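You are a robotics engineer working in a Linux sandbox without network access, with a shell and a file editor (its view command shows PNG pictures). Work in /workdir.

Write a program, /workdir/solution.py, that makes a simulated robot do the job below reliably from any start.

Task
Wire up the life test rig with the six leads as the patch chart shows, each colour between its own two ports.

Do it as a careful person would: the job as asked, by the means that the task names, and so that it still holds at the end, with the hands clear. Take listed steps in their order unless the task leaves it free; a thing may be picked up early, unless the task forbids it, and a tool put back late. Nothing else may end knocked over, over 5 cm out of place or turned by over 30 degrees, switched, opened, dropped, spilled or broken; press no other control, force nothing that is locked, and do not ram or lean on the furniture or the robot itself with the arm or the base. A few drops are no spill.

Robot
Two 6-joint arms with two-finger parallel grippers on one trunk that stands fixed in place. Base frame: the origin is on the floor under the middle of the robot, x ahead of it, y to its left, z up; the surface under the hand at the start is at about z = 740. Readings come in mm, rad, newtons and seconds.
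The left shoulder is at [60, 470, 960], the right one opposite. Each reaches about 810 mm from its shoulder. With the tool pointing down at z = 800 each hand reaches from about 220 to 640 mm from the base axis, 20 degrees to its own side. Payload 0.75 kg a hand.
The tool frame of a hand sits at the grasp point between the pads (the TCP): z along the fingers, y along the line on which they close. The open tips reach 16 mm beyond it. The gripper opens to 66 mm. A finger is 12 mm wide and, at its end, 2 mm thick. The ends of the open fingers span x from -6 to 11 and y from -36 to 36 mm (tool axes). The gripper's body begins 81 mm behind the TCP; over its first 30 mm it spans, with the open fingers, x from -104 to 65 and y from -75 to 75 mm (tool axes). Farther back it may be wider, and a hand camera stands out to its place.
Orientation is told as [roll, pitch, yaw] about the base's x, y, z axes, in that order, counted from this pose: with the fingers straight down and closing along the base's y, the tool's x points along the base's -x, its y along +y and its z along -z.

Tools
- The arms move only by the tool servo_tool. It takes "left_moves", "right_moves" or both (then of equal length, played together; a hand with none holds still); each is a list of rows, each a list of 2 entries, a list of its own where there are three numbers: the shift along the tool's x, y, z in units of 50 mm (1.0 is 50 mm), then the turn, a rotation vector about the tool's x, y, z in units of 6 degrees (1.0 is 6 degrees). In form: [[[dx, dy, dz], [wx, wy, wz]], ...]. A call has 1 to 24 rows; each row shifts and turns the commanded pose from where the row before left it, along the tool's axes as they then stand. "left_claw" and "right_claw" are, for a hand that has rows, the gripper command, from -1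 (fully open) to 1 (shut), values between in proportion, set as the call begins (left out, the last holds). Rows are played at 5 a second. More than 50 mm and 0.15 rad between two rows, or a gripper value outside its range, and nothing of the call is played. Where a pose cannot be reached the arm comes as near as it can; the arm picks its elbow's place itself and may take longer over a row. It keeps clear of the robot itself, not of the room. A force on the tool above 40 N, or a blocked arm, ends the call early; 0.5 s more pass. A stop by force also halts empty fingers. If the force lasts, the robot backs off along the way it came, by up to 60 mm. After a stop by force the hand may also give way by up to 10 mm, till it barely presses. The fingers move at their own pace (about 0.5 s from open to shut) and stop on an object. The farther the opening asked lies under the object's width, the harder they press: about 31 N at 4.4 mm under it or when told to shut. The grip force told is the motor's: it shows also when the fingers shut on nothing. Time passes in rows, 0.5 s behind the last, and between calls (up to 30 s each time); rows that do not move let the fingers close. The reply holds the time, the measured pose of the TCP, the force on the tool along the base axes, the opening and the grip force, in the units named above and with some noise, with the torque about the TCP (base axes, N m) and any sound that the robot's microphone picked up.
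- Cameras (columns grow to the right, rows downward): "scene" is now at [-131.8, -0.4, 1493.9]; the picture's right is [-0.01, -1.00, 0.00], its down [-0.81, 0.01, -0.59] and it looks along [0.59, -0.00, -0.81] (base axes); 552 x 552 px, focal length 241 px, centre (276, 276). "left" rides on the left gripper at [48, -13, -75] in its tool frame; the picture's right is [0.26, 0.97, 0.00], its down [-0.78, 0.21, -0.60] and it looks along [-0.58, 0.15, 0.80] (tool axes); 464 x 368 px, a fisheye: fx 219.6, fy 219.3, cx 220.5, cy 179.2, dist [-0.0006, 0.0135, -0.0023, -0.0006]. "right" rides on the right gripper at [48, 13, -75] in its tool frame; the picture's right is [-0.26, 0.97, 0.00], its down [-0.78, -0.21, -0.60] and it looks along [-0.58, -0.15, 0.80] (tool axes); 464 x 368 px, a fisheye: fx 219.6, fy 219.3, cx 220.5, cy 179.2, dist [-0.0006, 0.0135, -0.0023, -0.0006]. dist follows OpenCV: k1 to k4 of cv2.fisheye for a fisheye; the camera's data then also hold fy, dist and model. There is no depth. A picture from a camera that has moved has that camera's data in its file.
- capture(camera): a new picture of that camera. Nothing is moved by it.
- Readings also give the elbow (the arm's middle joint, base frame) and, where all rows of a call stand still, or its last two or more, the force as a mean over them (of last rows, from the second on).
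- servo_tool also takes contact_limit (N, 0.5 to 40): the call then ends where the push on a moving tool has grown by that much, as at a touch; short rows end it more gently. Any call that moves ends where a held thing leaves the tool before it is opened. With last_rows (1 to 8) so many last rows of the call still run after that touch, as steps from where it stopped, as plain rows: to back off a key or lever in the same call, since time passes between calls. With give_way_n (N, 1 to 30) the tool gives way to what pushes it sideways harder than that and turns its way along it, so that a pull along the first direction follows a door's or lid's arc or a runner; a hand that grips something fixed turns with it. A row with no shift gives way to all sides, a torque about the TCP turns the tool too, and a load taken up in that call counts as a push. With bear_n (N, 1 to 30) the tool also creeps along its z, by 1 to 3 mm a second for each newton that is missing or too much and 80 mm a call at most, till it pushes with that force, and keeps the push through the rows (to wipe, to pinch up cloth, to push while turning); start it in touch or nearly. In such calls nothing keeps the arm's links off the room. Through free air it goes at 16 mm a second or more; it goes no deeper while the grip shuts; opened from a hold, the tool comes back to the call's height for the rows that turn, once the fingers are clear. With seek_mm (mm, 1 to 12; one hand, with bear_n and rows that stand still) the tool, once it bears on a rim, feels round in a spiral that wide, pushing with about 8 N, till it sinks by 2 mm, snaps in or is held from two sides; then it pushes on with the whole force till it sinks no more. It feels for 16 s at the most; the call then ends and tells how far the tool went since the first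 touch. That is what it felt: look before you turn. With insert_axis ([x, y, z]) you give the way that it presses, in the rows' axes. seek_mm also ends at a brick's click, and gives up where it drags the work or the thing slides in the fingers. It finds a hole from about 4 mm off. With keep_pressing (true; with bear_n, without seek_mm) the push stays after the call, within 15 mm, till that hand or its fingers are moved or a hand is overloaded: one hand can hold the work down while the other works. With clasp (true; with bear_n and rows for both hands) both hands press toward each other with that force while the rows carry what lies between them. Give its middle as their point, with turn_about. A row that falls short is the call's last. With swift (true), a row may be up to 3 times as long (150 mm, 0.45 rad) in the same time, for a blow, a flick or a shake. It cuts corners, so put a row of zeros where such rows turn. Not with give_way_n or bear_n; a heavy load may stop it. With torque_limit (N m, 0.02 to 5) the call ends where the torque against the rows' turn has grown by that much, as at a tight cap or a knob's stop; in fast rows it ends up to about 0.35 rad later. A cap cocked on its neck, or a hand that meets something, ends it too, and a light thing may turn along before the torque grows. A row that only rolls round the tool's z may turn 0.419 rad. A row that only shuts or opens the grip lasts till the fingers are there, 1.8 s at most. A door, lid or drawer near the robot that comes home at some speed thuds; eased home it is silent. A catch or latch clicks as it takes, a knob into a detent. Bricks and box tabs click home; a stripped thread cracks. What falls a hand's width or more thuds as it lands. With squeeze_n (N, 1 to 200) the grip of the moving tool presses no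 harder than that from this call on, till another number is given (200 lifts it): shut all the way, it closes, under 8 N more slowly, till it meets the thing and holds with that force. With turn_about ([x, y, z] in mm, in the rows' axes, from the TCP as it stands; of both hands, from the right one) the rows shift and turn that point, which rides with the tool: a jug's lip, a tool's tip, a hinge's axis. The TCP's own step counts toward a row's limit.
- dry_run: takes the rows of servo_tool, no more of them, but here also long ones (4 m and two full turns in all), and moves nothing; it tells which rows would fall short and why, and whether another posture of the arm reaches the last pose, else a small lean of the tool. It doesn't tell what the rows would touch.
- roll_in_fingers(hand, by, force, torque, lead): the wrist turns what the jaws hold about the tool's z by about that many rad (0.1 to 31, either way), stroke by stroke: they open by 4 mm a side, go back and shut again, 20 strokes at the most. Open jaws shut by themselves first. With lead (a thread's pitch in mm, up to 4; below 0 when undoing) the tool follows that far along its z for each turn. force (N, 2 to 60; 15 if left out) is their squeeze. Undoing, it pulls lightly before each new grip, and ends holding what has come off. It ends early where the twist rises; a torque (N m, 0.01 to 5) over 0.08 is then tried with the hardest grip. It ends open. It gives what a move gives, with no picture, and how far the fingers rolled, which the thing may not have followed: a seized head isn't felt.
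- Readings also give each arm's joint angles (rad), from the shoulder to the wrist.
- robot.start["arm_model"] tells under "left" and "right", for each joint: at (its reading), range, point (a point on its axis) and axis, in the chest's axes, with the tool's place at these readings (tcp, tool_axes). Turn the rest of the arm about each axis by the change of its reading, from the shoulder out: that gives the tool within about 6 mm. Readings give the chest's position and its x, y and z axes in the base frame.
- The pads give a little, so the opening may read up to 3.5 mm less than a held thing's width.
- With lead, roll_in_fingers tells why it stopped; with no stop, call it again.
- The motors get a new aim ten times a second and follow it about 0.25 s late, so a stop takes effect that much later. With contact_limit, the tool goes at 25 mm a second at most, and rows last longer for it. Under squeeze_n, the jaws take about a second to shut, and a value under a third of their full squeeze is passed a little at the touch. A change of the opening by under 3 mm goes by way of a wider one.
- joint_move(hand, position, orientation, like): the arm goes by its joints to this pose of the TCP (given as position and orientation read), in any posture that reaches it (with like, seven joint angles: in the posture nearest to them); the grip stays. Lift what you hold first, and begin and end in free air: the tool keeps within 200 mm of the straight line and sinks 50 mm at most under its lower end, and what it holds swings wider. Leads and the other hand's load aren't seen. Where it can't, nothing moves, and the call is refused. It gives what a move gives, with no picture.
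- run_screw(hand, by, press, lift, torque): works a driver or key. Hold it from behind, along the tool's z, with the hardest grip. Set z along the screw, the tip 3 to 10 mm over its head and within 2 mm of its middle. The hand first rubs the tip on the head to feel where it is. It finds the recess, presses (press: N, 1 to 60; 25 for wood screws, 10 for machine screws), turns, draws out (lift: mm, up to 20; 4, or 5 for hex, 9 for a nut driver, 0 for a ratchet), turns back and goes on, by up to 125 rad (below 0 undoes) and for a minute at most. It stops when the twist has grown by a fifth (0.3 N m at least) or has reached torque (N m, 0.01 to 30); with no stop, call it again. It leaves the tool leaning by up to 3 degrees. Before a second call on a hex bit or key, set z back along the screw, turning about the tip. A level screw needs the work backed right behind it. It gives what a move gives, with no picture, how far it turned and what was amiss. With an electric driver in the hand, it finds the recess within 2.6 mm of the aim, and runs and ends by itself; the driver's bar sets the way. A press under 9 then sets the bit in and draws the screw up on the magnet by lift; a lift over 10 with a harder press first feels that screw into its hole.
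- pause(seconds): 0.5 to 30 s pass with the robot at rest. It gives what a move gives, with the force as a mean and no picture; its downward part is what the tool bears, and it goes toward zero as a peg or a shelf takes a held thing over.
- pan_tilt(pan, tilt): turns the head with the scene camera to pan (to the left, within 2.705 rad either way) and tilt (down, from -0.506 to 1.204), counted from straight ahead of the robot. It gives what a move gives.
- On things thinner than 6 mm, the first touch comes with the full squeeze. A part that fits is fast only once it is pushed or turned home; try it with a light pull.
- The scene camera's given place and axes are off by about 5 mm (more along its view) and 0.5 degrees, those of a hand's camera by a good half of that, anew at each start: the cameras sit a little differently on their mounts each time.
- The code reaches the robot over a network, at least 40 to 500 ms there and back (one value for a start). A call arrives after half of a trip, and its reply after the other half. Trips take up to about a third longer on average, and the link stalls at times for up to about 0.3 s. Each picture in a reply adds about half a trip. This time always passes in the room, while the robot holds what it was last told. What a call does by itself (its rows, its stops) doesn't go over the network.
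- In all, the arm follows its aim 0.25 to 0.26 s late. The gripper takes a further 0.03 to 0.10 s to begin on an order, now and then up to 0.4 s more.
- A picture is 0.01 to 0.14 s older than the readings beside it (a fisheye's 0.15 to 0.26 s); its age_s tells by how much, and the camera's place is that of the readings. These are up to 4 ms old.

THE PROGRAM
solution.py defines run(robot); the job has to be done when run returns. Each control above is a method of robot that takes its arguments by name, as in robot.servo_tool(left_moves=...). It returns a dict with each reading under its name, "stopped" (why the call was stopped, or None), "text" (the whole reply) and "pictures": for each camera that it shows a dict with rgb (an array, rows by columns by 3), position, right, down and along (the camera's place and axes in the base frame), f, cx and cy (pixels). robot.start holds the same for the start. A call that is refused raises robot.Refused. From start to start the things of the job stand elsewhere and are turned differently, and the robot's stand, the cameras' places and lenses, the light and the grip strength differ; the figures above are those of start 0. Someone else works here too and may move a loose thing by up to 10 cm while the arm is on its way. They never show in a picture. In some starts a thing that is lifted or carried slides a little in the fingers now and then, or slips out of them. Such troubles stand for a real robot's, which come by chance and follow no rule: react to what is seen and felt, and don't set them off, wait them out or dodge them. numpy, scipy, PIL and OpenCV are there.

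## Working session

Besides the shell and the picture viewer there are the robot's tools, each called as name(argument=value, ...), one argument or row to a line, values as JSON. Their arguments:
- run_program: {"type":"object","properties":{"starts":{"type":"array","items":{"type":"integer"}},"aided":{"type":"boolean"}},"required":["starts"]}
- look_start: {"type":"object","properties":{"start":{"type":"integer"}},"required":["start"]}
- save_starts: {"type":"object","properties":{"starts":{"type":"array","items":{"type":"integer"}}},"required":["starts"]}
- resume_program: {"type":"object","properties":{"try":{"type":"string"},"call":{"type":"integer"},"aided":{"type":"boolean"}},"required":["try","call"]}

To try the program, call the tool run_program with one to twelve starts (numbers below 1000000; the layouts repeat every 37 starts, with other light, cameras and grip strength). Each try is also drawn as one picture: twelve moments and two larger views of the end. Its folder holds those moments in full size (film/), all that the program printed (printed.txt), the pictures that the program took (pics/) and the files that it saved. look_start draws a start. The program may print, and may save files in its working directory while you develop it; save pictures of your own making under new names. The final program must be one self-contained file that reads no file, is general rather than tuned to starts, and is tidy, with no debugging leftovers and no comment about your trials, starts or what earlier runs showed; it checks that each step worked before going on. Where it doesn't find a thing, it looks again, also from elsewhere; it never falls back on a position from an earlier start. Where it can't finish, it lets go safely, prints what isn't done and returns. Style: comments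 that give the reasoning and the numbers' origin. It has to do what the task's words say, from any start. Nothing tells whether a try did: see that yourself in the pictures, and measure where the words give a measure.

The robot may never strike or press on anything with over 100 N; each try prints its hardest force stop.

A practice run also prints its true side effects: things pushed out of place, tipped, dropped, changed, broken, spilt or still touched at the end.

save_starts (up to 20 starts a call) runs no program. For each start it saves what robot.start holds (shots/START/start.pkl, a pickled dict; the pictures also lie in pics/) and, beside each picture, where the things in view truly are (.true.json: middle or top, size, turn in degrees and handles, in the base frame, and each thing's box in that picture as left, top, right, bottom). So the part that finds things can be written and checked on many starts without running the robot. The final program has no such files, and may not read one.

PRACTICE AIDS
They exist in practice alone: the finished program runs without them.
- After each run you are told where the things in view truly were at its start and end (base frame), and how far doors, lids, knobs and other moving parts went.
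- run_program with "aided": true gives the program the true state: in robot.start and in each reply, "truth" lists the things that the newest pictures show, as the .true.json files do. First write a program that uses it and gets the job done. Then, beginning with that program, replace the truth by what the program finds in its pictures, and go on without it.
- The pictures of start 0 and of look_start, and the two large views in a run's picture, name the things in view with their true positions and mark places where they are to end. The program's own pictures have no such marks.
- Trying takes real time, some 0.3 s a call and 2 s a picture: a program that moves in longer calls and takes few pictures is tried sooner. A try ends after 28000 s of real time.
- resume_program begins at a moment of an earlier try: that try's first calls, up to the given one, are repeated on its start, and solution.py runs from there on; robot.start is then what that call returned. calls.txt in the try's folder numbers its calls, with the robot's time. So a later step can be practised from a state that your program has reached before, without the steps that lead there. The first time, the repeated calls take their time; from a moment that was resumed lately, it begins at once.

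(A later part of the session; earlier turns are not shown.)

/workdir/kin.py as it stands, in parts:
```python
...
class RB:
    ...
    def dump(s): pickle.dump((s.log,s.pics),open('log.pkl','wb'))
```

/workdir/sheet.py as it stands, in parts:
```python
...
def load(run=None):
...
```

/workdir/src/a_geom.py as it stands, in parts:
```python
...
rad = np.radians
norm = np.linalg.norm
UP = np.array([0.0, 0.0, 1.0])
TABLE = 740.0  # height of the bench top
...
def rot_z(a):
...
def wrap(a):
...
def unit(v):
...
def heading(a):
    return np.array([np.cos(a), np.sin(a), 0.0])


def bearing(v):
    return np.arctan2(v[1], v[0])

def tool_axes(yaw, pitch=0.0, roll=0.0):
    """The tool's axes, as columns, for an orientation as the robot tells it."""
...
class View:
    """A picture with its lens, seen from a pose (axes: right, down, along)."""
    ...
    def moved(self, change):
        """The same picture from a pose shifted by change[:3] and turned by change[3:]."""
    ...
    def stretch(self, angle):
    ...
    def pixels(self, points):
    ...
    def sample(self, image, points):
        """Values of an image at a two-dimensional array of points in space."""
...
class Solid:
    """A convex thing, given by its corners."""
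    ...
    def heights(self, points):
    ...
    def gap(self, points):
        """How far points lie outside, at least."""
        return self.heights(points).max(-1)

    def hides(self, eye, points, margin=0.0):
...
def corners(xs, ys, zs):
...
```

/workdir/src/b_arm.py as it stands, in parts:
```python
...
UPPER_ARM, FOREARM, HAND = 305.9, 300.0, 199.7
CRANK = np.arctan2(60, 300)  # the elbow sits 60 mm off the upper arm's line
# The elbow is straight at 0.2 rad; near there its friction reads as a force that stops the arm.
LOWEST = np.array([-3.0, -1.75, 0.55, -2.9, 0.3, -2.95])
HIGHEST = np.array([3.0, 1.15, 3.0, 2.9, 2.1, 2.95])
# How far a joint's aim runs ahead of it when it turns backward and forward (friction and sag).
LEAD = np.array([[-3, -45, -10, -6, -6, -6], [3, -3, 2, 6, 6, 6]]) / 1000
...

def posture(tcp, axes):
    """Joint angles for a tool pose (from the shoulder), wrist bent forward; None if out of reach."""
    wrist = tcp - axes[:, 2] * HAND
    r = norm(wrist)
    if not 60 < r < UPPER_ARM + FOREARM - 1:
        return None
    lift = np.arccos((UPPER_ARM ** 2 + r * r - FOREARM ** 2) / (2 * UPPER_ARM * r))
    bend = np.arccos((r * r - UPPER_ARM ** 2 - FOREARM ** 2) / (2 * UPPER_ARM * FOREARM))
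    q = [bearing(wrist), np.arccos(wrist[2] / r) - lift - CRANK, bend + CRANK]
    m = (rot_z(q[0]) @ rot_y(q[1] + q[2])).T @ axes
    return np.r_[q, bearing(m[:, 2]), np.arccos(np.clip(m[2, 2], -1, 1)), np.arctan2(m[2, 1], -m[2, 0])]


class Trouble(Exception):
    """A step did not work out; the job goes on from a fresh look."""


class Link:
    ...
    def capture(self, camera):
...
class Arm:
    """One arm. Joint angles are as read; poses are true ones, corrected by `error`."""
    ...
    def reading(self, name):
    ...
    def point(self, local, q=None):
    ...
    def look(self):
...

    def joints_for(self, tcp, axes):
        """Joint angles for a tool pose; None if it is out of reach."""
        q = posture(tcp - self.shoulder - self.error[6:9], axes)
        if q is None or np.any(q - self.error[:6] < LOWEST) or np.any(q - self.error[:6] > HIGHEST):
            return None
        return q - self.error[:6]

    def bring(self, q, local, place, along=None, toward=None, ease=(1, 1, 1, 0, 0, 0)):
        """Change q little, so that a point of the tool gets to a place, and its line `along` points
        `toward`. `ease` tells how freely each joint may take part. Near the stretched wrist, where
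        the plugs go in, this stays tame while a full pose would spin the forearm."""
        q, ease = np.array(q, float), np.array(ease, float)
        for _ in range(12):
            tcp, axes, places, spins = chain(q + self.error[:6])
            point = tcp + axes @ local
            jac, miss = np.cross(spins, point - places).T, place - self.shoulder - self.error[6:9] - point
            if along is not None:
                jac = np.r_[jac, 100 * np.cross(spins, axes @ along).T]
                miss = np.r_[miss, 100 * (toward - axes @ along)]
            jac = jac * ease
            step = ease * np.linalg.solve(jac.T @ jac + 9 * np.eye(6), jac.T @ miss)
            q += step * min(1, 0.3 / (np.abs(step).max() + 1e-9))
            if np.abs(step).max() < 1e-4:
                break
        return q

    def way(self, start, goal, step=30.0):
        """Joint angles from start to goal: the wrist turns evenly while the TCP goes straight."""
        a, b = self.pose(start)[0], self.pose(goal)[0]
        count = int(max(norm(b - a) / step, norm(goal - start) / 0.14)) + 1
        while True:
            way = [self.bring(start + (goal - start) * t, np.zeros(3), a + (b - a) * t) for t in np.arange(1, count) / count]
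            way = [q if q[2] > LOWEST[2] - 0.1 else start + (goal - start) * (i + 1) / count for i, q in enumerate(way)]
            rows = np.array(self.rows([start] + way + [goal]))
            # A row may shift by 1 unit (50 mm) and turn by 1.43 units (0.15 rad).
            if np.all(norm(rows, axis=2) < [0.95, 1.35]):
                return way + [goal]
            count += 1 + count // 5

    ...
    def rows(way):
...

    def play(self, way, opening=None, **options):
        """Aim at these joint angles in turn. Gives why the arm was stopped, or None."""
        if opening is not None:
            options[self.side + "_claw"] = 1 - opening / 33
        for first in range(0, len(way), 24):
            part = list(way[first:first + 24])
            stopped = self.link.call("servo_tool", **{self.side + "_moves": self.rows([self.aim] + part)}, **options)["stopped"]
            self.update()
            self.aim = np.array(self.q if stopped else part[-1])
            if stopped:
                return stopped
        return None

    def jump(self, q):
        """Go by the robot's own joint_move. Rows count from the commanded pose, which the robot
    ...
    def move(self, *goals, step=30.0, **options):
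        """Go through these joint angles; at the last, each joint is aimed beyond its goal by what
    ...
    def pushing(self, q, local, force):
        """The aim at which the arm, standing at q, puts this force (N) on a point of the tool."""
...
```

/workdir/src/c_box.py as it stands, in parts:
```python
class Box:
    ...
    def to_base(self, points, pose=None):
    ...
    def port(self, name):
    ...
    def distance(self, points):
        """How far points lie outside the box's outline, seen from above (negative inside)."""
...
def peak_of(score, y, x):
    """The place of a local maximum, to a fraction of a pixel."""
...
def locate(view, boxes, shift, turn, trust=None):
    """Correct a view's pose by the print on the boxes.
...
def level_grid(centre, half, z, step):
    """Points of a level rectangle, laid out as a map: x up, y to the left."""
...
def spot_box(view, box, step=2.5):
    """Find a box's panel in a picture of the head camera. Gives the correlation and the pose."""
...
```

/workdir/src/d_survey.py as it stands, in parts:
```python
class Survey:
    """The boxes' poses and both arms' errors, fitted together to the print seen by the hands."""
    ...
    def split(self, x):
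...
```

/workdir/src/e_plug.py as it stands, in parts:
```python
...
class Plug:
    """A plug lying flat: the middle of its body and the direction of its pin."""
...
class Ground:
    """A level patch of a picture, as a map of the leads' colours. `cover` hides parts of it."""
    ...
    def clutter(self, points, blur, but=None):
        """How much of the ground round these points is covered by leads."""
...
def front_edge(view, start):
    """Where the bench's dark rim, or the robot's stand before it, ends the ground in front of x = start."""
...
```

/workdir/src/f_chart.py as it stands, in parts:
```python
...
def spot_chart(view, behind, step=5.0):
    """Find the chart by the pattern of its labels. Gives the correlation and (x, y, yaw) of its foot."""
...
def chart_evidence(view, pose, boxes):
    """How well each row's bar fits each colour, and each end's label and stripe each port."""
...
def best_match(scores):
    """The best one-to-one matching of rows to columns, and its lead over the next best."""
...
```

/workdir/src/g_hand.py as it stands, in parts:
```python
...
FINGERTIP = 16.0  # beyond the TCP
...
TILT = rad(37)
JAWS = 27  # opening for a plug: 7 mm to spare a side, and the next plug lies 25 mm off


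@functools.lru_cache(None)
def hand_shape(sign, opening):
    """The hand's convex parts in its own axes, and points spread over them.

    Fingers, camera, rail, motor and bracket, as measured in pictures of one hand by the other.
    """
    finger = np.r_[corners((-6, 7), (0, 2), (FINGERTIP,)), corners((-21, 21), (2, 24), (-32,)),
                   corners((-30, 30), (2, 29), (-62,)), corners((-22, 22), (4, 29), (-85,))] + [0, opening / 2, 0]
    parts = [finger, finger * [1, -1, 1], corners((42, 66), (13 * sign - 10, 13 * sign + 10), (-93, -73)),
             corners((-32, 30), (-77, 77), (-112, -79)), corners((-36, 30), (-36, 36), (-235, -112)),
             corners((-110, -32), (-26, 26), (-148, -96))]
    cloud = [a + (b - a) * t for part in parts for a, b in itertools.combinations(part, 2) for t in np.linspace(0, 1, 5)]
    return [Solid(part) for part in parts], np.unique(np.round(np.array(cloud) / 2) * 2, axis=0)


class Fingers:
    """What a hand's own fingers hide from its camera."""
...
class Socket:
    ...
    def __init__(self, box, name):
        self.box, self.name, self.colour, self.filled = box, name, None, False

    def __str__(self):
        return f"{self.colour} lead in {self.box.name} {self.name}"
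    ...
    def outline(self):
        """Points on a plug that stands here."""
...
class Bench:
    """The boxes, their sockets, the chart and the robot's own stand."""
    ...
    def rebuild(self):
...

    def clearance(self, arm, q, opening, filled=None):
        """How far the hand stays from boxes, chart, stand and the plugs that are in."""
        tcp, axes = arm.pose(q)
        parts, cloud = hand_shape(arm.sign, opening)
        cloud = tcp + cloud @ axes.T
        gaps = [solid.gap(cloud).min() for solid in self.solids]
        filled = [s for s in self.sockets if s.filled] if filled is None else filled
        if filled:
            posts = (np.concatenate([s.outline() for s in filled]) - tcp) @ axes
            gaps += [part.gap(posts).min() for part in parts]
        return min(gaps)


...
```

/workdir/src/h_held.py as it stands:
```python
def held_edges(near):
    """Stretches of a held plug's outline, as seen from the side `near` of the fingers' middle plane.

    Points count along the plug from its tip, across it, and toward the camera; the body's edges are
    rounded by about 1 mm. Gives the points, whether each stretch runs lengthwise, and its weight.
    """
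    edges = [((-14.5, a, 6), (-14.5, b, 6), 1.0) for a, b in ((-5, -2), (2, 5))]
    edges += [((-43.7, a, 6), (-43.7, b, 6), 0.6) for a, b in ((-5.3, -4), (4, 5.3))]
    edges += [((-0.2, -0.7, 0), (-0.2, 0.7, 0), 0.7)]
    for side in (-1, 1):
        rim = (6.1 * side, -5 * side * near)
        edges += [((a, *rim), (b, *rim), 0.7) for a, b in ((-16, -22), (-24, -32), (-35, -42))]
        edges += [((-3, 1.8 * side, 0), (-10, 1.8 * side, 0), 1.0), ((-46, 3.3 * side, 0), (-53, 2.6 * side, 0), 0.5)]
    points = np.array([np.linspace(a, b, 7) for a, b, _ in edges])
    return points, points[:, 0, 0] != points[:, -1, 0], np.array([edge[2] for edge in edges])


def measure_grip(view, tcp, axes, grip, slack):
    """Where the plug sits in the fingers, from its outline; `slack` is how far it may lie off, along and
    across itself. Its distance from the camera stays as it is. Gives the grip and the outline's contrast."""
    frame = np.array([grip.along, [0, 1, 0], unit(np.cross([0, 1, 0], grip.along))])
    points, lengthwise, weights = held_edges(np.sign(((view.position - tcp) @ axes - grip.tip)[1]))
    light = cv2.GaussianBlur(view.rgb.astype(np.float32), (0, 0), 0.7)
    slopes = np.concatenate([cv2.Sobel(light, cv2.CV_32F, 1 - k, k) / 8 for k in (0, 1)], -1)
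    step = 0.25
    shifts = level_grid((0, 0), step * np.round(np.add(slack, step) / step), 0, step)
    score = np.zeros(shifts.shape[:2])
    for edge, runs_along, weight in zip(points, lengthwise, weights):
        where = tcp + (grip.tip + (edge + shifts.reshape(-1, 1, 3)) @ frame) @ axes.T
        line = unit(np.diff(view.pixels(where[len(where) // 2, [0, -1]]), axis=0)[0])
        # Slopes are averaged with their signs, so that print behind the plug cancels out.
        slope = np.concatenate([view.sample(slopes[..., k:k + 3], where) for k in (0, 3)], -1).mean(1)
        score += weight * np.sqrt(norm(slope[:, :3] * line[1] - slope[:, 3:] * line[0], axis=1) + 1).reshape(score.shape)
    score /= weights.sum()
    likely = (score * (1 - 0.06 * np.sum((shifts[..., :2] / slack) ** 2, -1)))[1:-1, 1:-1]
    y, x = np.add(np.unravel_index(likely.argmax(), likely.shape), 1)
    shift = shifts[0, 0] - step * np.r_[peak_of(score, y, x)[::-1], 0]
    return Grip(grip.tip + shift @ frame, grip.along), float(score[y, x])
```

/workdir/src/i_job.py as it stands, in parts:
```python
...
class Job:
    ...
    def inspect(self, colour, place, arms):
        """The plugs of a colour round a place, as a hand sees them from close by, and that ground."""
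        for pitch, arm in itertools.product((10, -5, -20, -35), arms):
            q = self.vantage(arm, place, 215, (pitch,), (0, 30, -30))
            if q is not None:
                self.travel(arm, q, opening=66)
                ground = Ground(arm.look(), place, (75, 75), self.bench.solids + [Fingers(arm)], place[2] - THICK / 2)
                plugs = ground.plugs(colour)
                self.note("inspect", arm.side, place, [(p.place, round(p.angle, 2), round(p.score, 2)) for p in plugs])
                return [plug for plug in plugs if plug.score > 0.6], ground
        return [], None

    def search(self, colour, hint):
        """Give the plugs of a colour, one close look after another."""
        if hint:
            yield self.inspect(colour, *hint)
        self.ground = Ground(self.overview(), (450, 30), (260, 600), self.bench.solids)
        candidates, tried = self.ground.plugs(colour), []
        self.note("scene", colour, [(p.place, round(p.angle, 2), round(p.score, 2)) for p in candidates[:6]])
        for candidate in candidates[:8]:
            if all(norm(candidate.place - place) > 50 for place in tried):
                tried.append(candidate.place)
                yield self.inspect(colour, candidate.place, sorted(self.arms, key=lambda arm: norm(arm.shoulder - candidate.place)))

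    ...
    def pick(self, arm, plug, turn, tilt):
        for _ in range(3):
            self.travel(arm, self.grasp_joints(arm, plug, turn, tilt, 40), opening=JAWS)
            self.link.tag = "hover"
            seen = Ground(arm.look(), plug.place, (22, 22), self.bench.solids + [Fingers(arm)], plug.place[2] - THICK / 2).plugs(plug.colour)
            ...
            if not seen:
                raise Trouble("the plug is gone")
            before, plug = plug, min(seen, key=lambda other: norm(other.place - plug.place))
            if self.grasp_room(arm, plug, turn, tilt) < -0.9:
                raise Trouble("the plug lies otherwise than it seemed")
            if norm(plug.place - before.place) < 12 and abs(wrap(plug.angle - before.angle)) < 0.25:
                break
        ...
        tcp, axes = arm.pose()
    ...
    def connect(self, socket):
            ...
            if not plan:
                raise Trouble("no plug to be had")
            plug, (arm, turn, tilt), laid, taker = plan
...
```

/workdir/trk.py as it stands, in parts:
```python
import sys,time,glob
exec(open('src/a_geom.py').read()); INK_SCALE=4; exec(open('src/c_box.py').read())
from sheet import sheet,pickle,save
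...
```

```bash
cd /workdir && mkdir -p old && cp -r src old/src_022 && python3 - <<'E'
import re
s=open('src/b_arm.py').read()
a=s.index('def posture('); b=s.index('class Trouble')
s=s[:a]+'''def posture(tcp, axes):
    """Joint angles for one or many tool poses (from the shoulder), wrist bent forward; NaN if out of reach."""
    wrist = tcp - axes[..., 2] * HAND
    r = norm(wrist, axis=-1)
    r = np.where((r > 60) & (r < UPPER_ARM + FOREARM - 1), r, np.nan)
    lift = np.arccos((UPPER_ARM ** 2 + r * r - FOREARM ** 2) / (2 * UPPER_ARM * r))
    bend = np.arccos((r * r - UPPER_ARM ** 2 - FOREARM ** 2) / (2 * UPPER_ARM * FOREARM))
    turn, shoulder, elbow = bearing(wrist), np.arccos(wrist[..., 2] / r) - lift - CRANK, bend + CRANK
    pitch = (shoulder + elbow)[..., None]
    side, fore = heading(turn + np.pi / 2), np.sin(pitch) * heading(turn) + np.cos(pitch) * UP
    m = np.stack([np.cross(side, fore), side, fore], -2) @ axes
    return np.stack([turn, shoulder, elbow, bearing(m[..., 2]), np.arccos(np.clip(m[..., 2, 2], -1, 1)),
                     np.arctan2(m[..., 2, 1], -m[..., 2, 0])], -1)


'''+s[b:]
s=s.replace('''LOWEST = np.array([-3.0, -1.75, 0.55, -2.9, 0.3, -2.95])
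HIGHEST = np.array([3.0, 1.15, 3.0, 2.9, 2.1, 2.95])
''','''LOWEST = np.array([-3.0, -1.75, 0.55, -2.9, 0.27, -3.02])
HIGHEST = np.array([3.0, 1.17, 3.05, 2.9, 2.16, 3.02])
# What a plan keeps clear of those limits, so that a closer look may still shift a pose by 15 mm.
SPARE = np.array([0.1, 0.06, 0.18, 0.1, 0.07, 0.12])
''')
a=s.index('    def joints_for('); b=s.index('    def bring(')
s=s[:a]+'''    def joints_for(self, tcp, axes, spare=SPARE):
        """Joint angles for one or many tool poses, and whether the arm reaches them."""
        q = posture(tcp - self.shoulder - self.error[6:9], axes) - self.error[:6]
        return q, np.all((q > LOWEST + spare) & (q < HIGHEST - spare), -1)

'''+s[b:]
s=s.replace('''            rows = np.array(self.rows([start] + way + [goal]))
            # A row may shift by 1 unit (50 mm) and turn by 1.43 units (0.15 rad).
            if np.all(norm(rows, axis=2) < [0.95, 1.35]):
                return way + [goal]
''','''            if self.strain([start] + way + [goal]) < 1:
                return way + [goal]
''')
s=s.replace('''    def play(self, way, opening=None, **options):
        """Aim at these joint angles in turn. Gives why the arm was stopped, or None."""
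''','''    def strain(self, way):
        """The longest row of a way, as a share of what is safe: 1 unit (50 mm) and 1.43 units (0.15 rad) are allowed."""
        return np.max(norm(self.rows(way), axis=2) / [0.95, 1.35])

    def play(self, way, opening=None, **options):
        """Aim at these joint angles in turn. Gives why the arm was stopped, or None."""
        way = [q for a, b in zip([self.aim, *way], way) for q in np.linspace(a, b, 2 + int(self.strain([a, b]) ** 1.3))[1:]]
''')
open('src/b_arm.py','w').write(s)

s=open('src/a_geom.py').read()
s=s.replace('''    return np.array([np.cos(a), np.sin(a), 0.0])


def bearing(v):
    return np.arctan2(v[1], v[0])''','''    return np.stack([np.cos(a), np.sin(a), np.zeros_like(a, float)], -1)


def bearing(v):
    return np.arctan2(v[..., 1], v[..., 0])''')
s=s.replace('''        return self.heights(points).max(-1)
''','''        return functools.reduce(np.maximum, (points @ plane[:3] + plane[3] for plane in self.planes))
''')
open('src/a_geom.py','w').write(s)

s=open('src/g_hand.py').read()
s=s.replace('''    cloud = [a + (b - a) * t for part in parts for a, b in itertools.combinations(part, 2) for t in np.linspace(0, 1, 5)]
    return [Solid(part) for part in parts], np.unique(np.round(np.array(cloud) / 2) * 2, axis=0)
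''','''    cloud = np.array([a + (b - a) * t for part in parts for a, b in itertools.combinations(part, 2) for t in np.linspace(0, 1, 7)])
    solids = [Solid(part) for part in parts]
    # Only points on the parts' edges matter, and one for each 8 mm of them.
    cloud = cloud[np.any([(np.abs(solid.heights(cloud)) < 0.01).sum(1) * (solid.gap(cloud) < 0.01) > 1 for solid in solids], axis=0)]
    return solids, np.concatenate([*parts, cloud[np.unique(np.round(cloud / 8), axis=0, return_index=True)[1]]])
''')
s=s.replace('''        self.box, self.name, self.colour, self.filled = box, name, None, False
''','''        self.box, self.name, self.colour, self.filled = box, name, None, False
        self.hold = None  # the arm, its joint angles and the grip with which the plug was let go here
''')
a=s.index('    def clearance(')
s=s[:a]+'''    def clearance(self, arm, tcp, axes, opening):
        """How far a hand in one or many poses stays from boxes, chart, stand and the plugs that are in."""
        parts, cloud = hand_shape(arm.sign, opening)
        cloud = tcp[..., None, :] + cloud @ np.swapaxes(axes, -1, -2)
        points = [box.to_base(corners(*[(-d / 2, d / 2) for d in box.size[:2]], (0,))) for box in self.boxes]
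        points = (np.concatenate(points + [s.outline() for s in self.sockets if s.filled]) - tcp[..., None, :]) @ axes
        return np.min([solid.gap(cloud).min(-1) for solid in self.solids] + [part.gap(points).min(-1) for part in parts], axis=0)


class Grip:
    """A plug in the fingers: its pin's tip and direction in the tool's axes."""

    def __init__(self, tip, along):
        self.tip, self.along = np.array(tip, float), unit(np.array(along, float))


class Grasp:
    """A way to take a lying plug: the fingertips stand on the bench on either side of its middle. The camera
    is on the pin's side (turn 0) or the cable's (turn pi), and the hand leans away from the camera by `tilt`."""

    def __init__(self, arm, turn=0.0, tilt=TILT):
        self.arm, self.tilt, self.axes = arm, tilt, tool_axes(np.pi + turn, tilt)
        self.for_plugging = turn == 0 and tilt == TILT

    def pose(self, place, angle, lift=0.0):
        axes = np.stack([heading(angle), heading(angle + np.pi / 2), heading(angle) * 0 + UP], -1) @ self.axes
        # A leaning finger stands on its corner, 6 mm off its middle.
        return place - FINGERTIP * axes[..., 2] + (6 * abs(np.sin(self.tilt)) - THICK / 2 + lift) * UP, axes

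    def joints(self, plug, lift):
        q, reached = self.arm.joints_for(*self.pose(plug.place, plug.angle, lift), spare=0)
        if not reached:
            raise Trouble("the plug lies out of reach")
        return q

    def possible(self, bench, places, angles, spare=SPARE, room=6):
        """For which of these lying plugs the arm reaches this grasp, with room for the hand on its way down."""
        poses = [self.pose(np.array(places), np.array(angles), lift) for lift in (0, HOVER)]
        (low, low_ok), (high, high_ok) = (self.arm.joints_for(*pose, spare) for pose in poses)
        fits = low_ok & high_ok & (norm(high - low, axis=1) < 1)
        for tcp, axes in poses:
            for part in np.array_split(np.flatnonzero(fits), fits.sum() // 200 + 1):
                fits[part] = bench.clearance(self.arm, tcp[part], axes[part], JAWS) > room
        return fits

    def grip(self, plug, tcp, axes):
        """The grip that the hand gets on a plug if it closes in this pose."""
        # That the fingertips stand on the bench fixes the height better than the readings do. Plugs
        # seen seated in their ports show that they then sit 2.9 mm farther up the pads than drawn.
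        height = self.pose(plug.place, plug.angle)[0][2] - 2.9
        return Grip((plug.tip - np.r_[tcp[:2], height]) @ axes * [1, 0, 1], heading(plug.angle) @ axes * [1, 0, 1])


def upright_posture(bench, arm, socket):
    """The best joint angles for pushing a plug into a socket, and their merit (-inf if there are none)."""
    grasp, plug = Grasp(arm), Plug(None, np.zeros(3), 0.0, 1.0)
    grip, best = grasp.grip(plug, *grasp.pose(plug.place, plug.angle)), (None, -np.inf)
    for yaw in np.arange(-1.2, 1.21, 0.08):
        axes = tool_axes(yaw, TILT - np.pi / 2)
        q, reached = arm.joints_for(socket.place - axes @ grip.tip, axes)
        if reached:
            room = bench.clearance(arm, *arm.pose(arm.bring(q, grip.tip, socket.place - PIN * UP)), 20)
            # A bent elbow and a bent wrist are steadier; a straight wrist spins the forearm at the least change of pose.
            merit = min(room, 7) / 2 + 4 * min(q[2], 1.1) + 4 * min(q[4], 0.6) - 0.3 * abs(q[3]) - 0.5 * abs(yaw - socket.box.pose[2])
            if room > 2 and max(abs(q[3]), abs(q[5])) < 2.6 and merit > best[1]:
                best = (q, merit)
    return best
'''
s=s.replace('''JAWS = 27  # opening for a plug: 7 mm to spare a side, and the next plug lies 25 mm off
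''','''JAWS = 27  # opening for a plug: 7 mm to spare a side, and the next plug lies 25 mm off
HOVER = 40  # from this height the hand takes its last look at a plug and comes straight down
''')
open('src/g_hand.py','w').write(s)

s=open('src/h_held.py').read()
a=s.index('def measure_grip')
s=s[:a]+'''def measure_grip(view, tcp, axes, grip, slack):
    """Where the plug sits in the fingers, from its outline; `slack` is how far it may lie off, along and
    across itself. Its distance from the camera stays as it is. Gives the grip and the outline's contrast."""
    frame = np.array([grip.along, [0, 1, 0], unit(np.cross([0, 1, 0], grip.along))])
    points, weights = held_edges(np.sign(((view.position - tcp) @ axes - grip.tip)[1]))
    points = tcp + (grip.tip + points @ frame) @ axes.T
    lines = unit(view.pixels(points[:, -1]) - view.pixels(points[:, 0]))
    light = cv2.GaussianBlur(view.rgb.astype(np.float32), (0, 0), 0.7)
    step = 0.25
    shifts = level_grid((0, 0), step * np.round(np.add(slack, step) / step), 0, step)
    where = points.reshape(-1, 3) + shifts.reshape(-1, 1, 3) @ frame @ axes.T
    # Slopes are averaged with their signs, so that print behind the plug cancels out.
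    right, down = (view.sample(cv2.Sobel(light, cv2.CV_32F, 1 - k, k) / 8, where).reshape(-1, *points.shape).mean(2) for k in (0, 1))
    score = (np.sqrt(norm(right * lines[:, 1:] - down * lines[:, :1], axis=2) + 1) @ weights / weights.sum()).reshape(shifts.shape[:2])
    likely = (score * (1 - 0.06 * np.sum((shifts[..., :2] / slack) ** 2, -1)))[1:-1, 1:-1]
    y, x = np.add(np.unravel_index(likely.argmax(), likely.shape), 1)
    shift = shifts[0, 0] - step * np.r_[peak_of(score, y, x)[::-1], 0]
    return Grip(grip.tip + shift @ frame, grip.along), float(score[y, x])
'''
s=s.replace("Gives the points, whether each stretch runs lengthwise, and its weight.","Gives the points and a weight for each stretch.")
s=s.replace('''    points = np.array([np.linspace(a, b, 7) for a, b, _ in edges])
    return points, points[:, 0, 0] != points[:, -1, 0], np.array([edge[2] for edge in edges])''','''    return np.array([np.linspace(a, b, 7) for a, b, _ in edges]), np.array([edge[2] for edge in edges])''')
open('src/h_held.py','w').write(s)
E
rm src/i_job.py
cat > src/i_cell.py <<'E'
# ---------------------------------------------------------------------------
# Moving about, and getting to know the bench.
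# ---------------------------------------------------------------------------
CRUISE = TABLE + 165  # a hanging pin passes over the plugs that are in, and the far plug stays on the bench


class Cell:
    """The robot at its bench. One arm works at a time while the other is parked."""

    def __init__(self, link, boxes):
        self.link, self.bench = link, Bench(boxes)
        self.arms = [Arm(link, "left"), Arm(link, "right")]
        self.parked = set()
        self.head_shift = np.zeros(6)  # what the head camera's given pose is off by
        self.front = None  # x of the bench's front edge
        self.held = None  # the grasp in which a plug is held

    def park_pose(self, arm):
        # Above and beside the leads: out of the other arm's way and out of the head camera's view.
        return arm.joints_for(np.array([290.0, -500.0 * arm.sign, 1020.0]), tool_axes(0))[0]

    def park(self, arm):
        if arm not in self.parked:
            self.travel(arm, self.park_pose(arm))
            self.parked.add(arm)

    def raised(self, arm, q):
        tcp, axes = arm.pose(q)
        if tcp[2] > CRUISE - 10:
            return q
        above = np.r_[tcp[:2], CRUISE]
        straight, reached = arm.joints_for(above, axes, spare=0)
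        return straight if reached and norm(straight - q) < 0.9 else arm.bring(q, np.zeros(3), above)

    def routes(self, arm, goal, via):
        """Ways to a goal, the best first: straight if it is near, else up, across and down; by nearer
        and higher places if the chart or the stand is in the way."""
        (a, a_axes), (b, b_axes) = arm.pose(), arm.pose(goal)
        up, down = self.raised(arm, arm.q), self.raised(arm, goal)
        detours = [[np.r_[min(a[0], b[0]) - back, (a[1] + b[1]) / 2, CRUISE + 30]] for back in (0, 90)]
        if not via and norm((a - b)[:2]) < 90 and norm(goal - arm.q) < 1.2 and min(a[2], b[2]) < TABLE + 80:
            yield [goal]
        for places in [via] * bool(via) + [[]] + detours:
            between = [arm.bring(q, np.zeros(3), place) for q, place in zip(np.linspace(up, down, len(places) + 2)[1:], places)]
            route = [arm.q, up, *[q for q in between if np.all((q > LOWEST) & (q < HIGHEST))], down, goal]
            yield [q for before, q in zip(route, route[1:]) if q is not before] or [goal]

    def travel(self, arm, goal, opening=None, via=()):
        for other in self.arms:
            if other is not arm:
                self.park(other)
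        self.parked.discard(arm)
        width = int(max(arm.reading("opening"), opening or 0) / 4 + 1) * 4

        def room(way):
            return self.bench.clearance(arm, *map(np.array, zip(*map(arm.pose, way))), width).min()

        for _ in range(3):
            enough, best = min(25, room([arm.q, goal]) - 3), (-np.inf, None)
            for route in self.routes(arm, goal, list(via)):
                way = [q for a, b in zip([arm.q, *route], route) for q in arm.way(a, b, 45)]
                best = max(best, (room(way), route), key=lambda option: option[0])
                if best[0] >= enough:
                    break
            if best[0] < min(enough, 0):
                raise Trouble("no free way for the hand")
            stopped = arm.move(*best[1], step=32 if self.held else 44, opening=opening)
            if self.held and arm.reading("opening") < 8:
                raise Trouble("the plug slipped out of the fingers")
            if not stopped:
                return
            note("travel stopped", stopped)
            via = ()
        raise Trouble(stopped)

    def vantage(self, arm, target, distance, pitches, turns):
        """Joint angles from which the hand camera sees a place past its own fingers; None if there are none."""
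        camera, sight = np.array([48, 13 * arm.sign, -75]), unit(np.array([-0.2, 0, 1]))
        for pitch, turn in itertools.product(pitches, turns):
            axes = tool_axes(bearing(target - arm.shoulder) - arm.sign * rad(turn), rad(pitch))
            tcp = target - axes @ (camera + distance * sight)
            q, reached = arm.joints_for(tcp, axes)
            if reached and self.bench.clearance(arm, tcp, axes, 68) > 25:
                return q
        return None

    def overview(self):
        for arm in self.arms:
            self.park(arm)
        return View(self.link.capture("scene")).moved(self.head_shift)

    def prepare(self):
        bench = self.bench
        for arm in self.arms:
            arm.jump(self.park_pose(arm))
            self.parked.add(arm)
        self.link.call("pan_tilt", pan=0.0, tilt=0.94)
        self.link.call("pause", seconds=0.5)
        view = self.overview()
        for box in bench.boxes:
            score, box.pose = spot_box(view, box)
            note(box.name, score, box.pose)
        front, *rear = sorted(bench.boxes, key=lambda box: box.pose[0])
        score, bench.chart = spot_chart(view, np.mean([box.pose for box in rear], axis=0))
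        self.front = front_edge(view, front.pose[0] - 75)
        note("chart", score, bench.chart, "front", self.front)
        bench.rebuild()
        colours, ports = chart_evidence(view, bench.chart, bench.boxes)
        self.rows = [list(BARS)[k] for k in best_match(colours)[0]]
        for end, k in enumerate(best_match(ports)[0]):
            bench.sockets[k].colour = self.rows[end // 2]
        survey = Survey(bench.boxes, self.arms)
        for arm in self.arms:
            near, far = sorted(rear, key=lambda box: arm.sign * box.pose[1])
            middles = [box.to_base(np.zeros(3)) for box in (front, near, far)]
            for target, pitches, turns in ((middles[0], (10, 0, -10, -20, -30), (45, 30)), (middles[1], (-10, -20, -30), (-10, 0)),
                                           ((middles[1] + middles[2]) / 2, (-45, -55), (25, 35, 15)), (middles[0], (-45, -55), (-25, -35, 0, 25))):
                q = self.vantage(arm, target, 200, pitches, turns)
                if q is not None:
                    self.travel(arm, q, opening=66)
                    tag("survey")
                    located = locate(arm.look(), bench.boxes, 8, 0.08)
                    note("survey", located and len(located[1]))
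                    if located:
                        survey.add(arm, *located[:2])
                        survey.fit(5)
        survey.fit()
        self.head_shift[:2] = np.mean([box.pose for box in bench.boxes] - survey.first, axis=0)[:2]
        bench.chart[:2] += self.head_shift[:2]
        bench.rebuild()
        note("boxes", [box.pose for box in bench.boxes], "shift", self.head_shift[:2], [arm.error for arm in self.arms])
E
cat > src/j_insert.py <<'E'
# ---------------------------------------------------------------------------
# Plugging in. A port takes the pin from about 1.5 mm off, and a joint that is
# asked for a small step sticks and then slips by more than that. So turn and
# elbow are set above the panel, and the shoulder alone brings the pin down.
# ---------------------------------------------------------------------------
SHOULDER = np.eye(6)[1]
ABOVE = 12.0  # height of the pin for looking and lining up; the arm's height scatters by 3 mm
# How far the shoulder's aim lies above that of a descent, for it to stand and to rise.
STANDING, RISING = 0.018, 0.04


class Insertion:
    """The way of a held plug into a socket. `goal` is the socket's place as this arm's readings count."""

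    def __init__(self, cell, arm, socket, grip):
        self.cell, self.arm, self.socket, self.grip, self.goal = cell, arm, socket, grip, socket.place
        self.posture = upright_posture(cell.bench, arm, socket)[0]
        self.lead = LEAD[1].copy()  # aim less reading: after a stroke, and for the shoulder after a descent
        self.deeper = 0.0  # how much farther from the camera than expected the pin has proved to be

    def tip(self, q=None):
        return self.arm.point(self.grip.tip, q)

    def depth(self):
        return (self.goal - self.tip())[2]

    def swung(self, q, height):
        """These joint angles with the shoulder turned so that the pin is this high above the panel."""
        tip = self.tip(q)
        return q + SHOULDER * (tip[2] - self.goal[2] - height) / norm((tip - self.arm.shoulder)[:2])

    def play(self, way):
        stopped = self.arm.play(way)
        if self.arm.reading("opening") < 8:
            raise Trouble("the plug slipped out of the fingers")
        return stopped

    def approach(self, via=()):
        upright = self.arm.bring(self.posture, self.grip.tip, self.goal, self.grip.along, -UP, (1, 1, 1, 0.3, 1, 1))
        self.cell.travel(self.arm, self.swung(upright, ABOVE + 3), via=via)
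        self.lead[1] = np.clip(self.arm.lead[1, 1], -0.016, 0.0)
        self.sight((8, 2))

    def sight(self, slack):
        """Look at plug and panel in one picture, so that the arm's own errors drop out."""
        tag(self.socket.colour, self.grip)
        self.view = view = self.arm.look()
        located = locate(view, self.cell.bench.boxes, 2, 0.015, self.socket.box)
        self.grip, contrast = measure_grip(view, *self.arm.pose(), self.grip, slack)
        if located and sum(match[0] is self.socket.box for match in located[1]) >= 2:
            self.goal = view.position + view.axes @ located[0].axes.T @ (self.socket.place - located[0].position)
        note("sight", located and len(located[1]), "goal", self.goal - self.socket.place, "tip", self.grip.tip, contrast, "off", self.off(self.tip()))

    def off(self, p):  # DEV
        return (p - self.goal) @ rot_z(bearing(self.arm.pose()[1][:, 2]))  # DEV

    def line_up(self, target, tolerance=0.7):
        """Set turn and elbow so that the shoulder will swing the pin on to a place on the panel.

        A stroke that is run again ends within about 0.7 mm of the same place, so it is repeated
        with its end corrected by a part of what it missed.
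        """
        arm, back = self.arm, np.array([-0.014, 0, -0.026, 0, 0, 0])
        for k in range(6):
            miss = self.tip(self.swung(arm.q, 0)) - target
            note("  miss", self.off(miss + self.goal)[:2], -self.depth())
            if norm(miss[:2]) < tolerance + 0.15 * k and self.depth() < -3:
                return
            want = self.swung(arm.bring(arm.q, self.grip.tip, target), ABOVE - 2)
            if k:
                self.lead[[0, 2]] += 0.65 * (want - arm.q)[[0, 2]]
            aim = np.r_[(want + self.lead)[:3] - STANDING * SHOULDER[:3], arm.aim[3:]]
            first = aim + SHOULDER * np.interp(want[1] - arm.q[1], (-0.006, -0.003, 0.008, 0.012), (STANDING - RISING, 0, 0, STANDING))
            if self.play([first + back] * 2 + [aim + back * t for t in (0.55, 0.3, 0.1, 0)]):
                raise Trouble("the hand met something")

    def lower(self, force):
        """Bring the pin down by the shoulder alone, till it presses with about this force."""
        arm = self.arm
        aim = arm.aim.copy()
        aim[1] = arm.pushing(self.swung(arm.q, 0), self.grip.tip, -force * UP)[1] + self.lead[1]
        rest = arm.aim - arm.q
        self.play([arm.aim + (aim - arm.aim) * t for t in (0.45, 0.65, 0.8, 0.9, 1)])
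        rest[1] = self.lead[1]
        note("  entry", self.off(self.tip()))
        return rest

    def push(self, rest):
        """Push, harder step by step, till the plug snaps in. Gives whether it did.

        A plug pivots in the fingers, and jams in the port once it leans. So the hand is kept over the
        port, and where the plug still sticks, it is rocked to and fro under the push.
        """
        arm, snaps = self.arm, self.cell.link.snaps
        forward = unit(arm.pose()[1][:, 2] * [1, 1, 0])
        entry = (self.tip() - self.goal) @ forward
        # A pin that proved nearer or farther than expected has most likely pivoted; the body has not moved.
        upright, trim = 0.4 * entry + 0.7 * self.deeper, 0.0
        force, rocks, rock = 6.0, [9, -9, 13, -13, 16, -16], 0
        for _ in range(14):
            before, tip = self.depth(), self.tip()
            miss = np.interp(before, (2, 6), (entry, upright)) - (tip - self.goal) @ forward
            trim = np.clip(trim + 0.6 * miss, -2.5, 2.5) if before > 2 and not rock else 0.0
            place = tip - 3 * UP + (0 if rock else miss + trim) * forward
            aim = arm.pushing(arm.bring(arm.q, self.grip.tip, place, self.grip.along, -UP, np.ones(6)), self.grip.tip, rock * forward - force * UP)
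            aim += rest - [0, 0, 0.004, 0, 0, 0]
            snapped = self.cell.link.snaps > snaps
            stopped = self.play(list(np.linspace(arm.aim, aim, 6 if rock else 3)[1:]))
            note("  push", force, rock, self.off(self.tip()), stopped or "")
            if snapped or stopped or self.depth() < 2:
                break
            if self.cell.link.snaps > snaps:
                force, rock = max(force + 2, 11), 0
            elif force < 12:
                force += 3
            elif self.depth() < before + 0.8:
                if not rocks:
                    break
                rock = rocks.pop(0)
        return self.cell.link.snaps > snaps

    def pull(self):
        """Draw the pin straight out."""
        arm = self.arm
        self.play([arm.rest()] * 2)
        for _ in range(3):
            if self.depth() > -4:
                arm.move(arm.bring(arm.q, self.grip.tip, np.r_[self.goal[:2], self.goal[2] + ABOVE], self.grip.along, -UP, np.ones(6)), step=6)
                note("  pull", self.off(self.tip()))
        self.play([arm.aim])
        if self.depth() > -4:
            raise Trouble("the plug does not come out")

    def sweep(self):
        """Wipe cables off the port with the pin: to either side, then away from the arm. Each stroke
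        passes 5 mm beside the hole, and ends where the plug's body clears what it has pushed."""
        arm, outward = self.arm, unit((self.goal - self.arm.shoulder) * [1, 1, 0])
        for turn in (np.pi / 2, -np.pi / 2, 0):
            way, beside = rot_z(turn) @ outward, -5 * (outward if turn else np.cross(UP, outward))
            self.line_up(self.goal + beside - 6 * way, 1.5)
            self.lower(2)
            if self.depth() < 2:
                stroke = [arm.bring(arm.q, self.grip.tip, self.tip() + length * way) for length in range(4, 27, 4)]
                self.play([arm.aim + q - arm.q for q in stroke if self.cell.bench.clearance(arm, *arm.pose(q), 12) > 0] or [arm.aim])
                note("  swept", self.off(self.tip()))
            arm.move(self.swung(arm.q, ABOVE))

    def learn_depth(self):
        """A picture cannot tell how far from the camera the pin is; a pin that stands on the panel can."""
        tcp, axes = self.arm.pose()
        ray = unit(self.tip() - self.view.position)
        change = self.depth() / ray[2]
        note("  touch says", change)
        if abs(self.deeper + change) < 8:
            # The first millimetre is as likely the rim's slope or the outline's error.
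            change -= 0.6 * np.clip(change, -1, 1)
            self.deeper += change
            self.grip = Grip(self.grip.tip + change * ray @ axes, self.grip.along)

    def standing(self):
        """How far the plug's body stands above the panel, given that its pin is in the port."""
        ray = self.tip() - self.view.position
        return PIN + self.view.position[2] + ray[2] * norm((self.goal - self.view.position)[:2]) / norm(ray[:2]) - self.goal[2]

    def run(self):
        arm, sweeps = self.arm, 0
        outward = unit((self.goal - arm.shoulder) * [1, 1, 0])
        for attempt, shift in enumerate((0, 0, 1.2, -1.2, 0, 0, 2, -2, 0, 0)):
            self.line_up(self.goal + shift * outward)
            snapped = self.push(self.lower(3))
            depth = self.depth()
            if snapped:
                self.play([arm.rest()])
            self.sight((3, 1))
            note("PECK", attempt, snapped, depth, "standing", self.standing())
            if snapped:
                return self.release()
            if depth < 2:
                self.learn_depth()
            else:
                self.pull()
                self.sight((5, 1))
            if (depth > 7 or depth < -2.5 or attempt in (3, 7)) and sweeps < 3:
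                sweeps += 1
                self.sweep()
                self.sight((5, 1))
        raise Trouble("the plug does not go in")

    def drawn_back(self, q):
        """The fingers come and go along themselves, so that they slide under the cable."""
        tcp, axes = self.arm.pose(q)
        return self.arm.bring(q, np.zeros(3), tcp - 40 * axes[:, 2] + 15 * UP)

    def release(self):
        arm = self.arm
        self.socket.filled, self.socket.hold = True, (arm, arm.q.copy(), self.grip)
        arm.play([arm.aim], opening=22)
        self.cell.held = None
        arm.move(self.drawn_back(arm.q), step=15)

    def undo(self):
        """Take hold of the seated plug as it was let go, and pull it out."""
        arm, q, _ = self.socket.hold
        self.cell.travel(arm, self.drawn_back(q), opening=24)
        arm.move(q, step=10)
        arm.move(q)
        arm.play([arm.aim], opening=0)
        if not 10 < arm.reading("opening") < 15:
            arm.play([arm.aim], opening=24)
            arm.move(self.drawn_back(q), step=15)
            raise Trouble("the seated plug was missed")
        self.socket.filled, self.cell.held = False, Grasp(arm)
        self.goal = self.tip() + PIN * UP
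        self.pull()
E
cat > src/k_job.py <<'E'
# ---------------------------------------------------------------------------
# The job: find a plug, lay it ready if no arm can take it to its port as it
# lies, and plug it in.
# ---------------------------------------------------------------------------
CABLE = 400.0
TRAIL = 330.0  # how far a dragged plug stays behind the carried one, seen from above
TETHER = 300.0  # how far from a seated plug its twin may be laid or carried


class Job:
    def __init__(self, cell):
        self.cell, self.bench, self.arms = cell, cell.bench, cell.arms
        self.ground = None  # the bench as the head camera last saw it
        self.shunned = []  # places at which a plug could not be taken or laid

    def sockets(self, colour, filled):
        return [s for s in self.bench.sockets if s.colour == colour and s.filled == filled]

    def room(self, places):
        return np.min([box.distance(places) for box in self.bench.boxes], axis=0)

    def shunning(self, places):
        return sum(norm(places - place, axis=-1) < 25 for place in self.shunned)

    # ---- finding a plug ----

    def inspect(self, colour, place, arms):
        """The plugs of a colour round a place, as a hand sees them from close by, and that ground."""
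        for pitch, arm in itertools.product((10, -5, -20, -35), arms):
            q = self.cell.vantage(arm, place, 215, (pitch,), (0, 30, -30))
            if q is not None:
                self.cell.travel(arm, q, opening=66)
                tag("inspect")
                ground = Ground(arm.look(), place, (75, 75), self.bench.solids + [Fingers(arm)])
                plugs = ground.plugs(colour)
                note("inspect", arm.side, place, [(p.place[:2], p.angle, p.score) for p in plugs])
                return [plug for plug in plugs if plug.score > 0.6], ground
        return [], None

    def search(self, colour, hint):
        """Give the plugs of a colour, one close look after another."""
        if hint:
            yield self.inspect(colour, *hint)
        self.ground = Ground(self.cell.overview(), (450, 30), (260, 600), self.bench.solids)
        candidates, tried = self.ground.plugs(colour), []
        note("scene", colour, [(p.place[:2], p.angle, p.score) for p in candidates[:5]])
        for candidate in sorted(candidates, key=lambda plug: 0.15 * self.shunning(plug.place) - plug.score):
            near = all(norm(candidate.place - s.place) < CABLE for s in self.sockets(colour, True))
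            if near and len(tried) < 4 and all(norm(candidate.place - place) > 50 for place in tried):
                tried.append(candidate.place)
                yield self.inspect(colour, candidate.place, sorted(self.arms, key=lambda arm: norm(arm.shoulder - candidate.place)))

    # ---- planning ----

    def snagging(self, start, end):
        """How much the boxes are in the way of a plug at `start` when its twin is carried to `end` (0 to 1)."""
        way = (end - start) * [1, 1, 0]
        dragged = start + unit(way) * np.linspace(0, max(norm(way) - TRAIL, 0), 12)[:, None]
        return np.clip((min(self.room(start), 45) - self.room(dragged).min()) / 35, 0, 1)

    def staging(self, plug, twins, givers, takers, socket):
        """Where to lay a plug so that an arm that reaches its socket can take it. Gives the cost, the
        grasp for carrying it there, the plug as it is to lie and the arm that is to take it."""
        near, far = self.cell.front + 40, 540
        grid = level_grid(((near + far) / 2, 40), ((far - near) / 2, 440), TABLE + THICK / 2, 20.0)
        angles = np.arange(-np.pi, np.pi, np.pi / 12)
        places, turns = np.repeat(grid[:, :, None], len(angles), 2), np.broadcast_to(angles, (*grid.shape[:2], len(angles)))
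        # When it is let go, the cable shifts a plug by some 10 mm and turns it by up to half a radian.
        chances = [ndimage.gaussian_filter(Grasp(arm).possible(self.bench, places.reshape(-1, 3), turns.ravel()).reshape(turns.shape) * 1.0,
                                           (0.6, 0.6, 1.5), mode=("nearest", "nearest", "wrap")) for arm in takers]
        tips = places + (BODY / 2 + PIN) * heading(turns)
        room = np.minimum(self.room(places), self.room(tips))
        free = (room > 18) & (tips[..., 0] > self.cell.front + 25)
        for anchor in self.sockets(plug.colour, True):
            free &= norm(places - anchor.place, axis=-1) < TETHER
        for twin in twins:
            free &= np.minimum(norm(places - twin.place, axis=-1), norm(tips - twin.place, axis=-1)) > 45
        # The cable trails behind, so a plug lies best with its pin the way that it was carried.
        trailing = bearing(places - plug.place + 90 * heading(plug.angle))
        cost = (700 * (1 - np.max(chances, axis=0)) + 45 * wrap(turns - trailing) ** 2 + 2 * np.maximum(55 - room, 0)
                + 0.2 * norm(places - socket.place, axis=-1) + 0.3 * norm(places - plug.place, axis=-1)
                + 900 * self.ground.clutter(places, 20, plug.colour) + 300 * self.shunning(places))
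        order = np.argsort(np.where(free, cost, np.inf), axis=None)[:min(2500, free.sum())]
        places, turns, cost, taker = places.reshape(-1, 3)[order], turns.ravel()[order], cost.ravel()[order], np.argmax(chances, axis=0).ravel()[order]
        best = (np.inf, None, None, None)
        for k, grasp in enumerate(givers):
            worth = np.flatnonzero(cost < best[0])
            fits = worth[grasp.possible(self.bench, places[worth], turns[worth], room=10)]
            if len(fits):
                # Spinning the wrist twists the cable.
                spin = np.abs(grasp.arm.joints_for(*grasp.pose(places[fits], turns[fits]))[0] - grasp.joints(plug, 0))[:, 5]
                total = cost[fits] + 6 * spin ** 2 + 3 * k
                i = fits[total.argmin()]
                best = min(best, (total.min(), grasp, Plug(plug.colour, places[i], turns[i], 1.0), takers[taker[i]]), key=lambda option: option[0])
        return best

    def takers(self, socket):
        merits = {arm: upright_posture(self.bench, arm, socket)[1] for arm in self.arms}
        return sorted((arm for arm in self.arms if merits[arm] > -np.inf), key=lambda arm: -merits[arm])

    def givers(self, plug):
        """The grasps in which a plug can be lifted at all, the most upright first."""
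        grasps = [Grasp(arm, turn, rad(tilt)) for tilt in (10, -10, 25, -25, 37, -37) for turn in (0, np.pi) for arm in self.arms]
        return ([grasp for grasp in grasps if grasp.possible(self.bench, [plug.place], [plug.angle])[0]]
                or [grasp for grasp in grasps if grasp.possible(self.bench, [plug.place], [plug.angle], SPARE / 3, 0)[0]])

    def plan(self, plugs, ground):
        """Choose a plug, a socket and a grasp. Gives them with the place to lay the plug first and the
        arm to take it from there, or with None to go straight on."""
        options = []
        for socket in self.sockets(plugs[0].colour, False) if plugs else ():
            takers = self.takers(socket)
            for plug in plugs:
                twins = [other for other in plugs if other is not plug]
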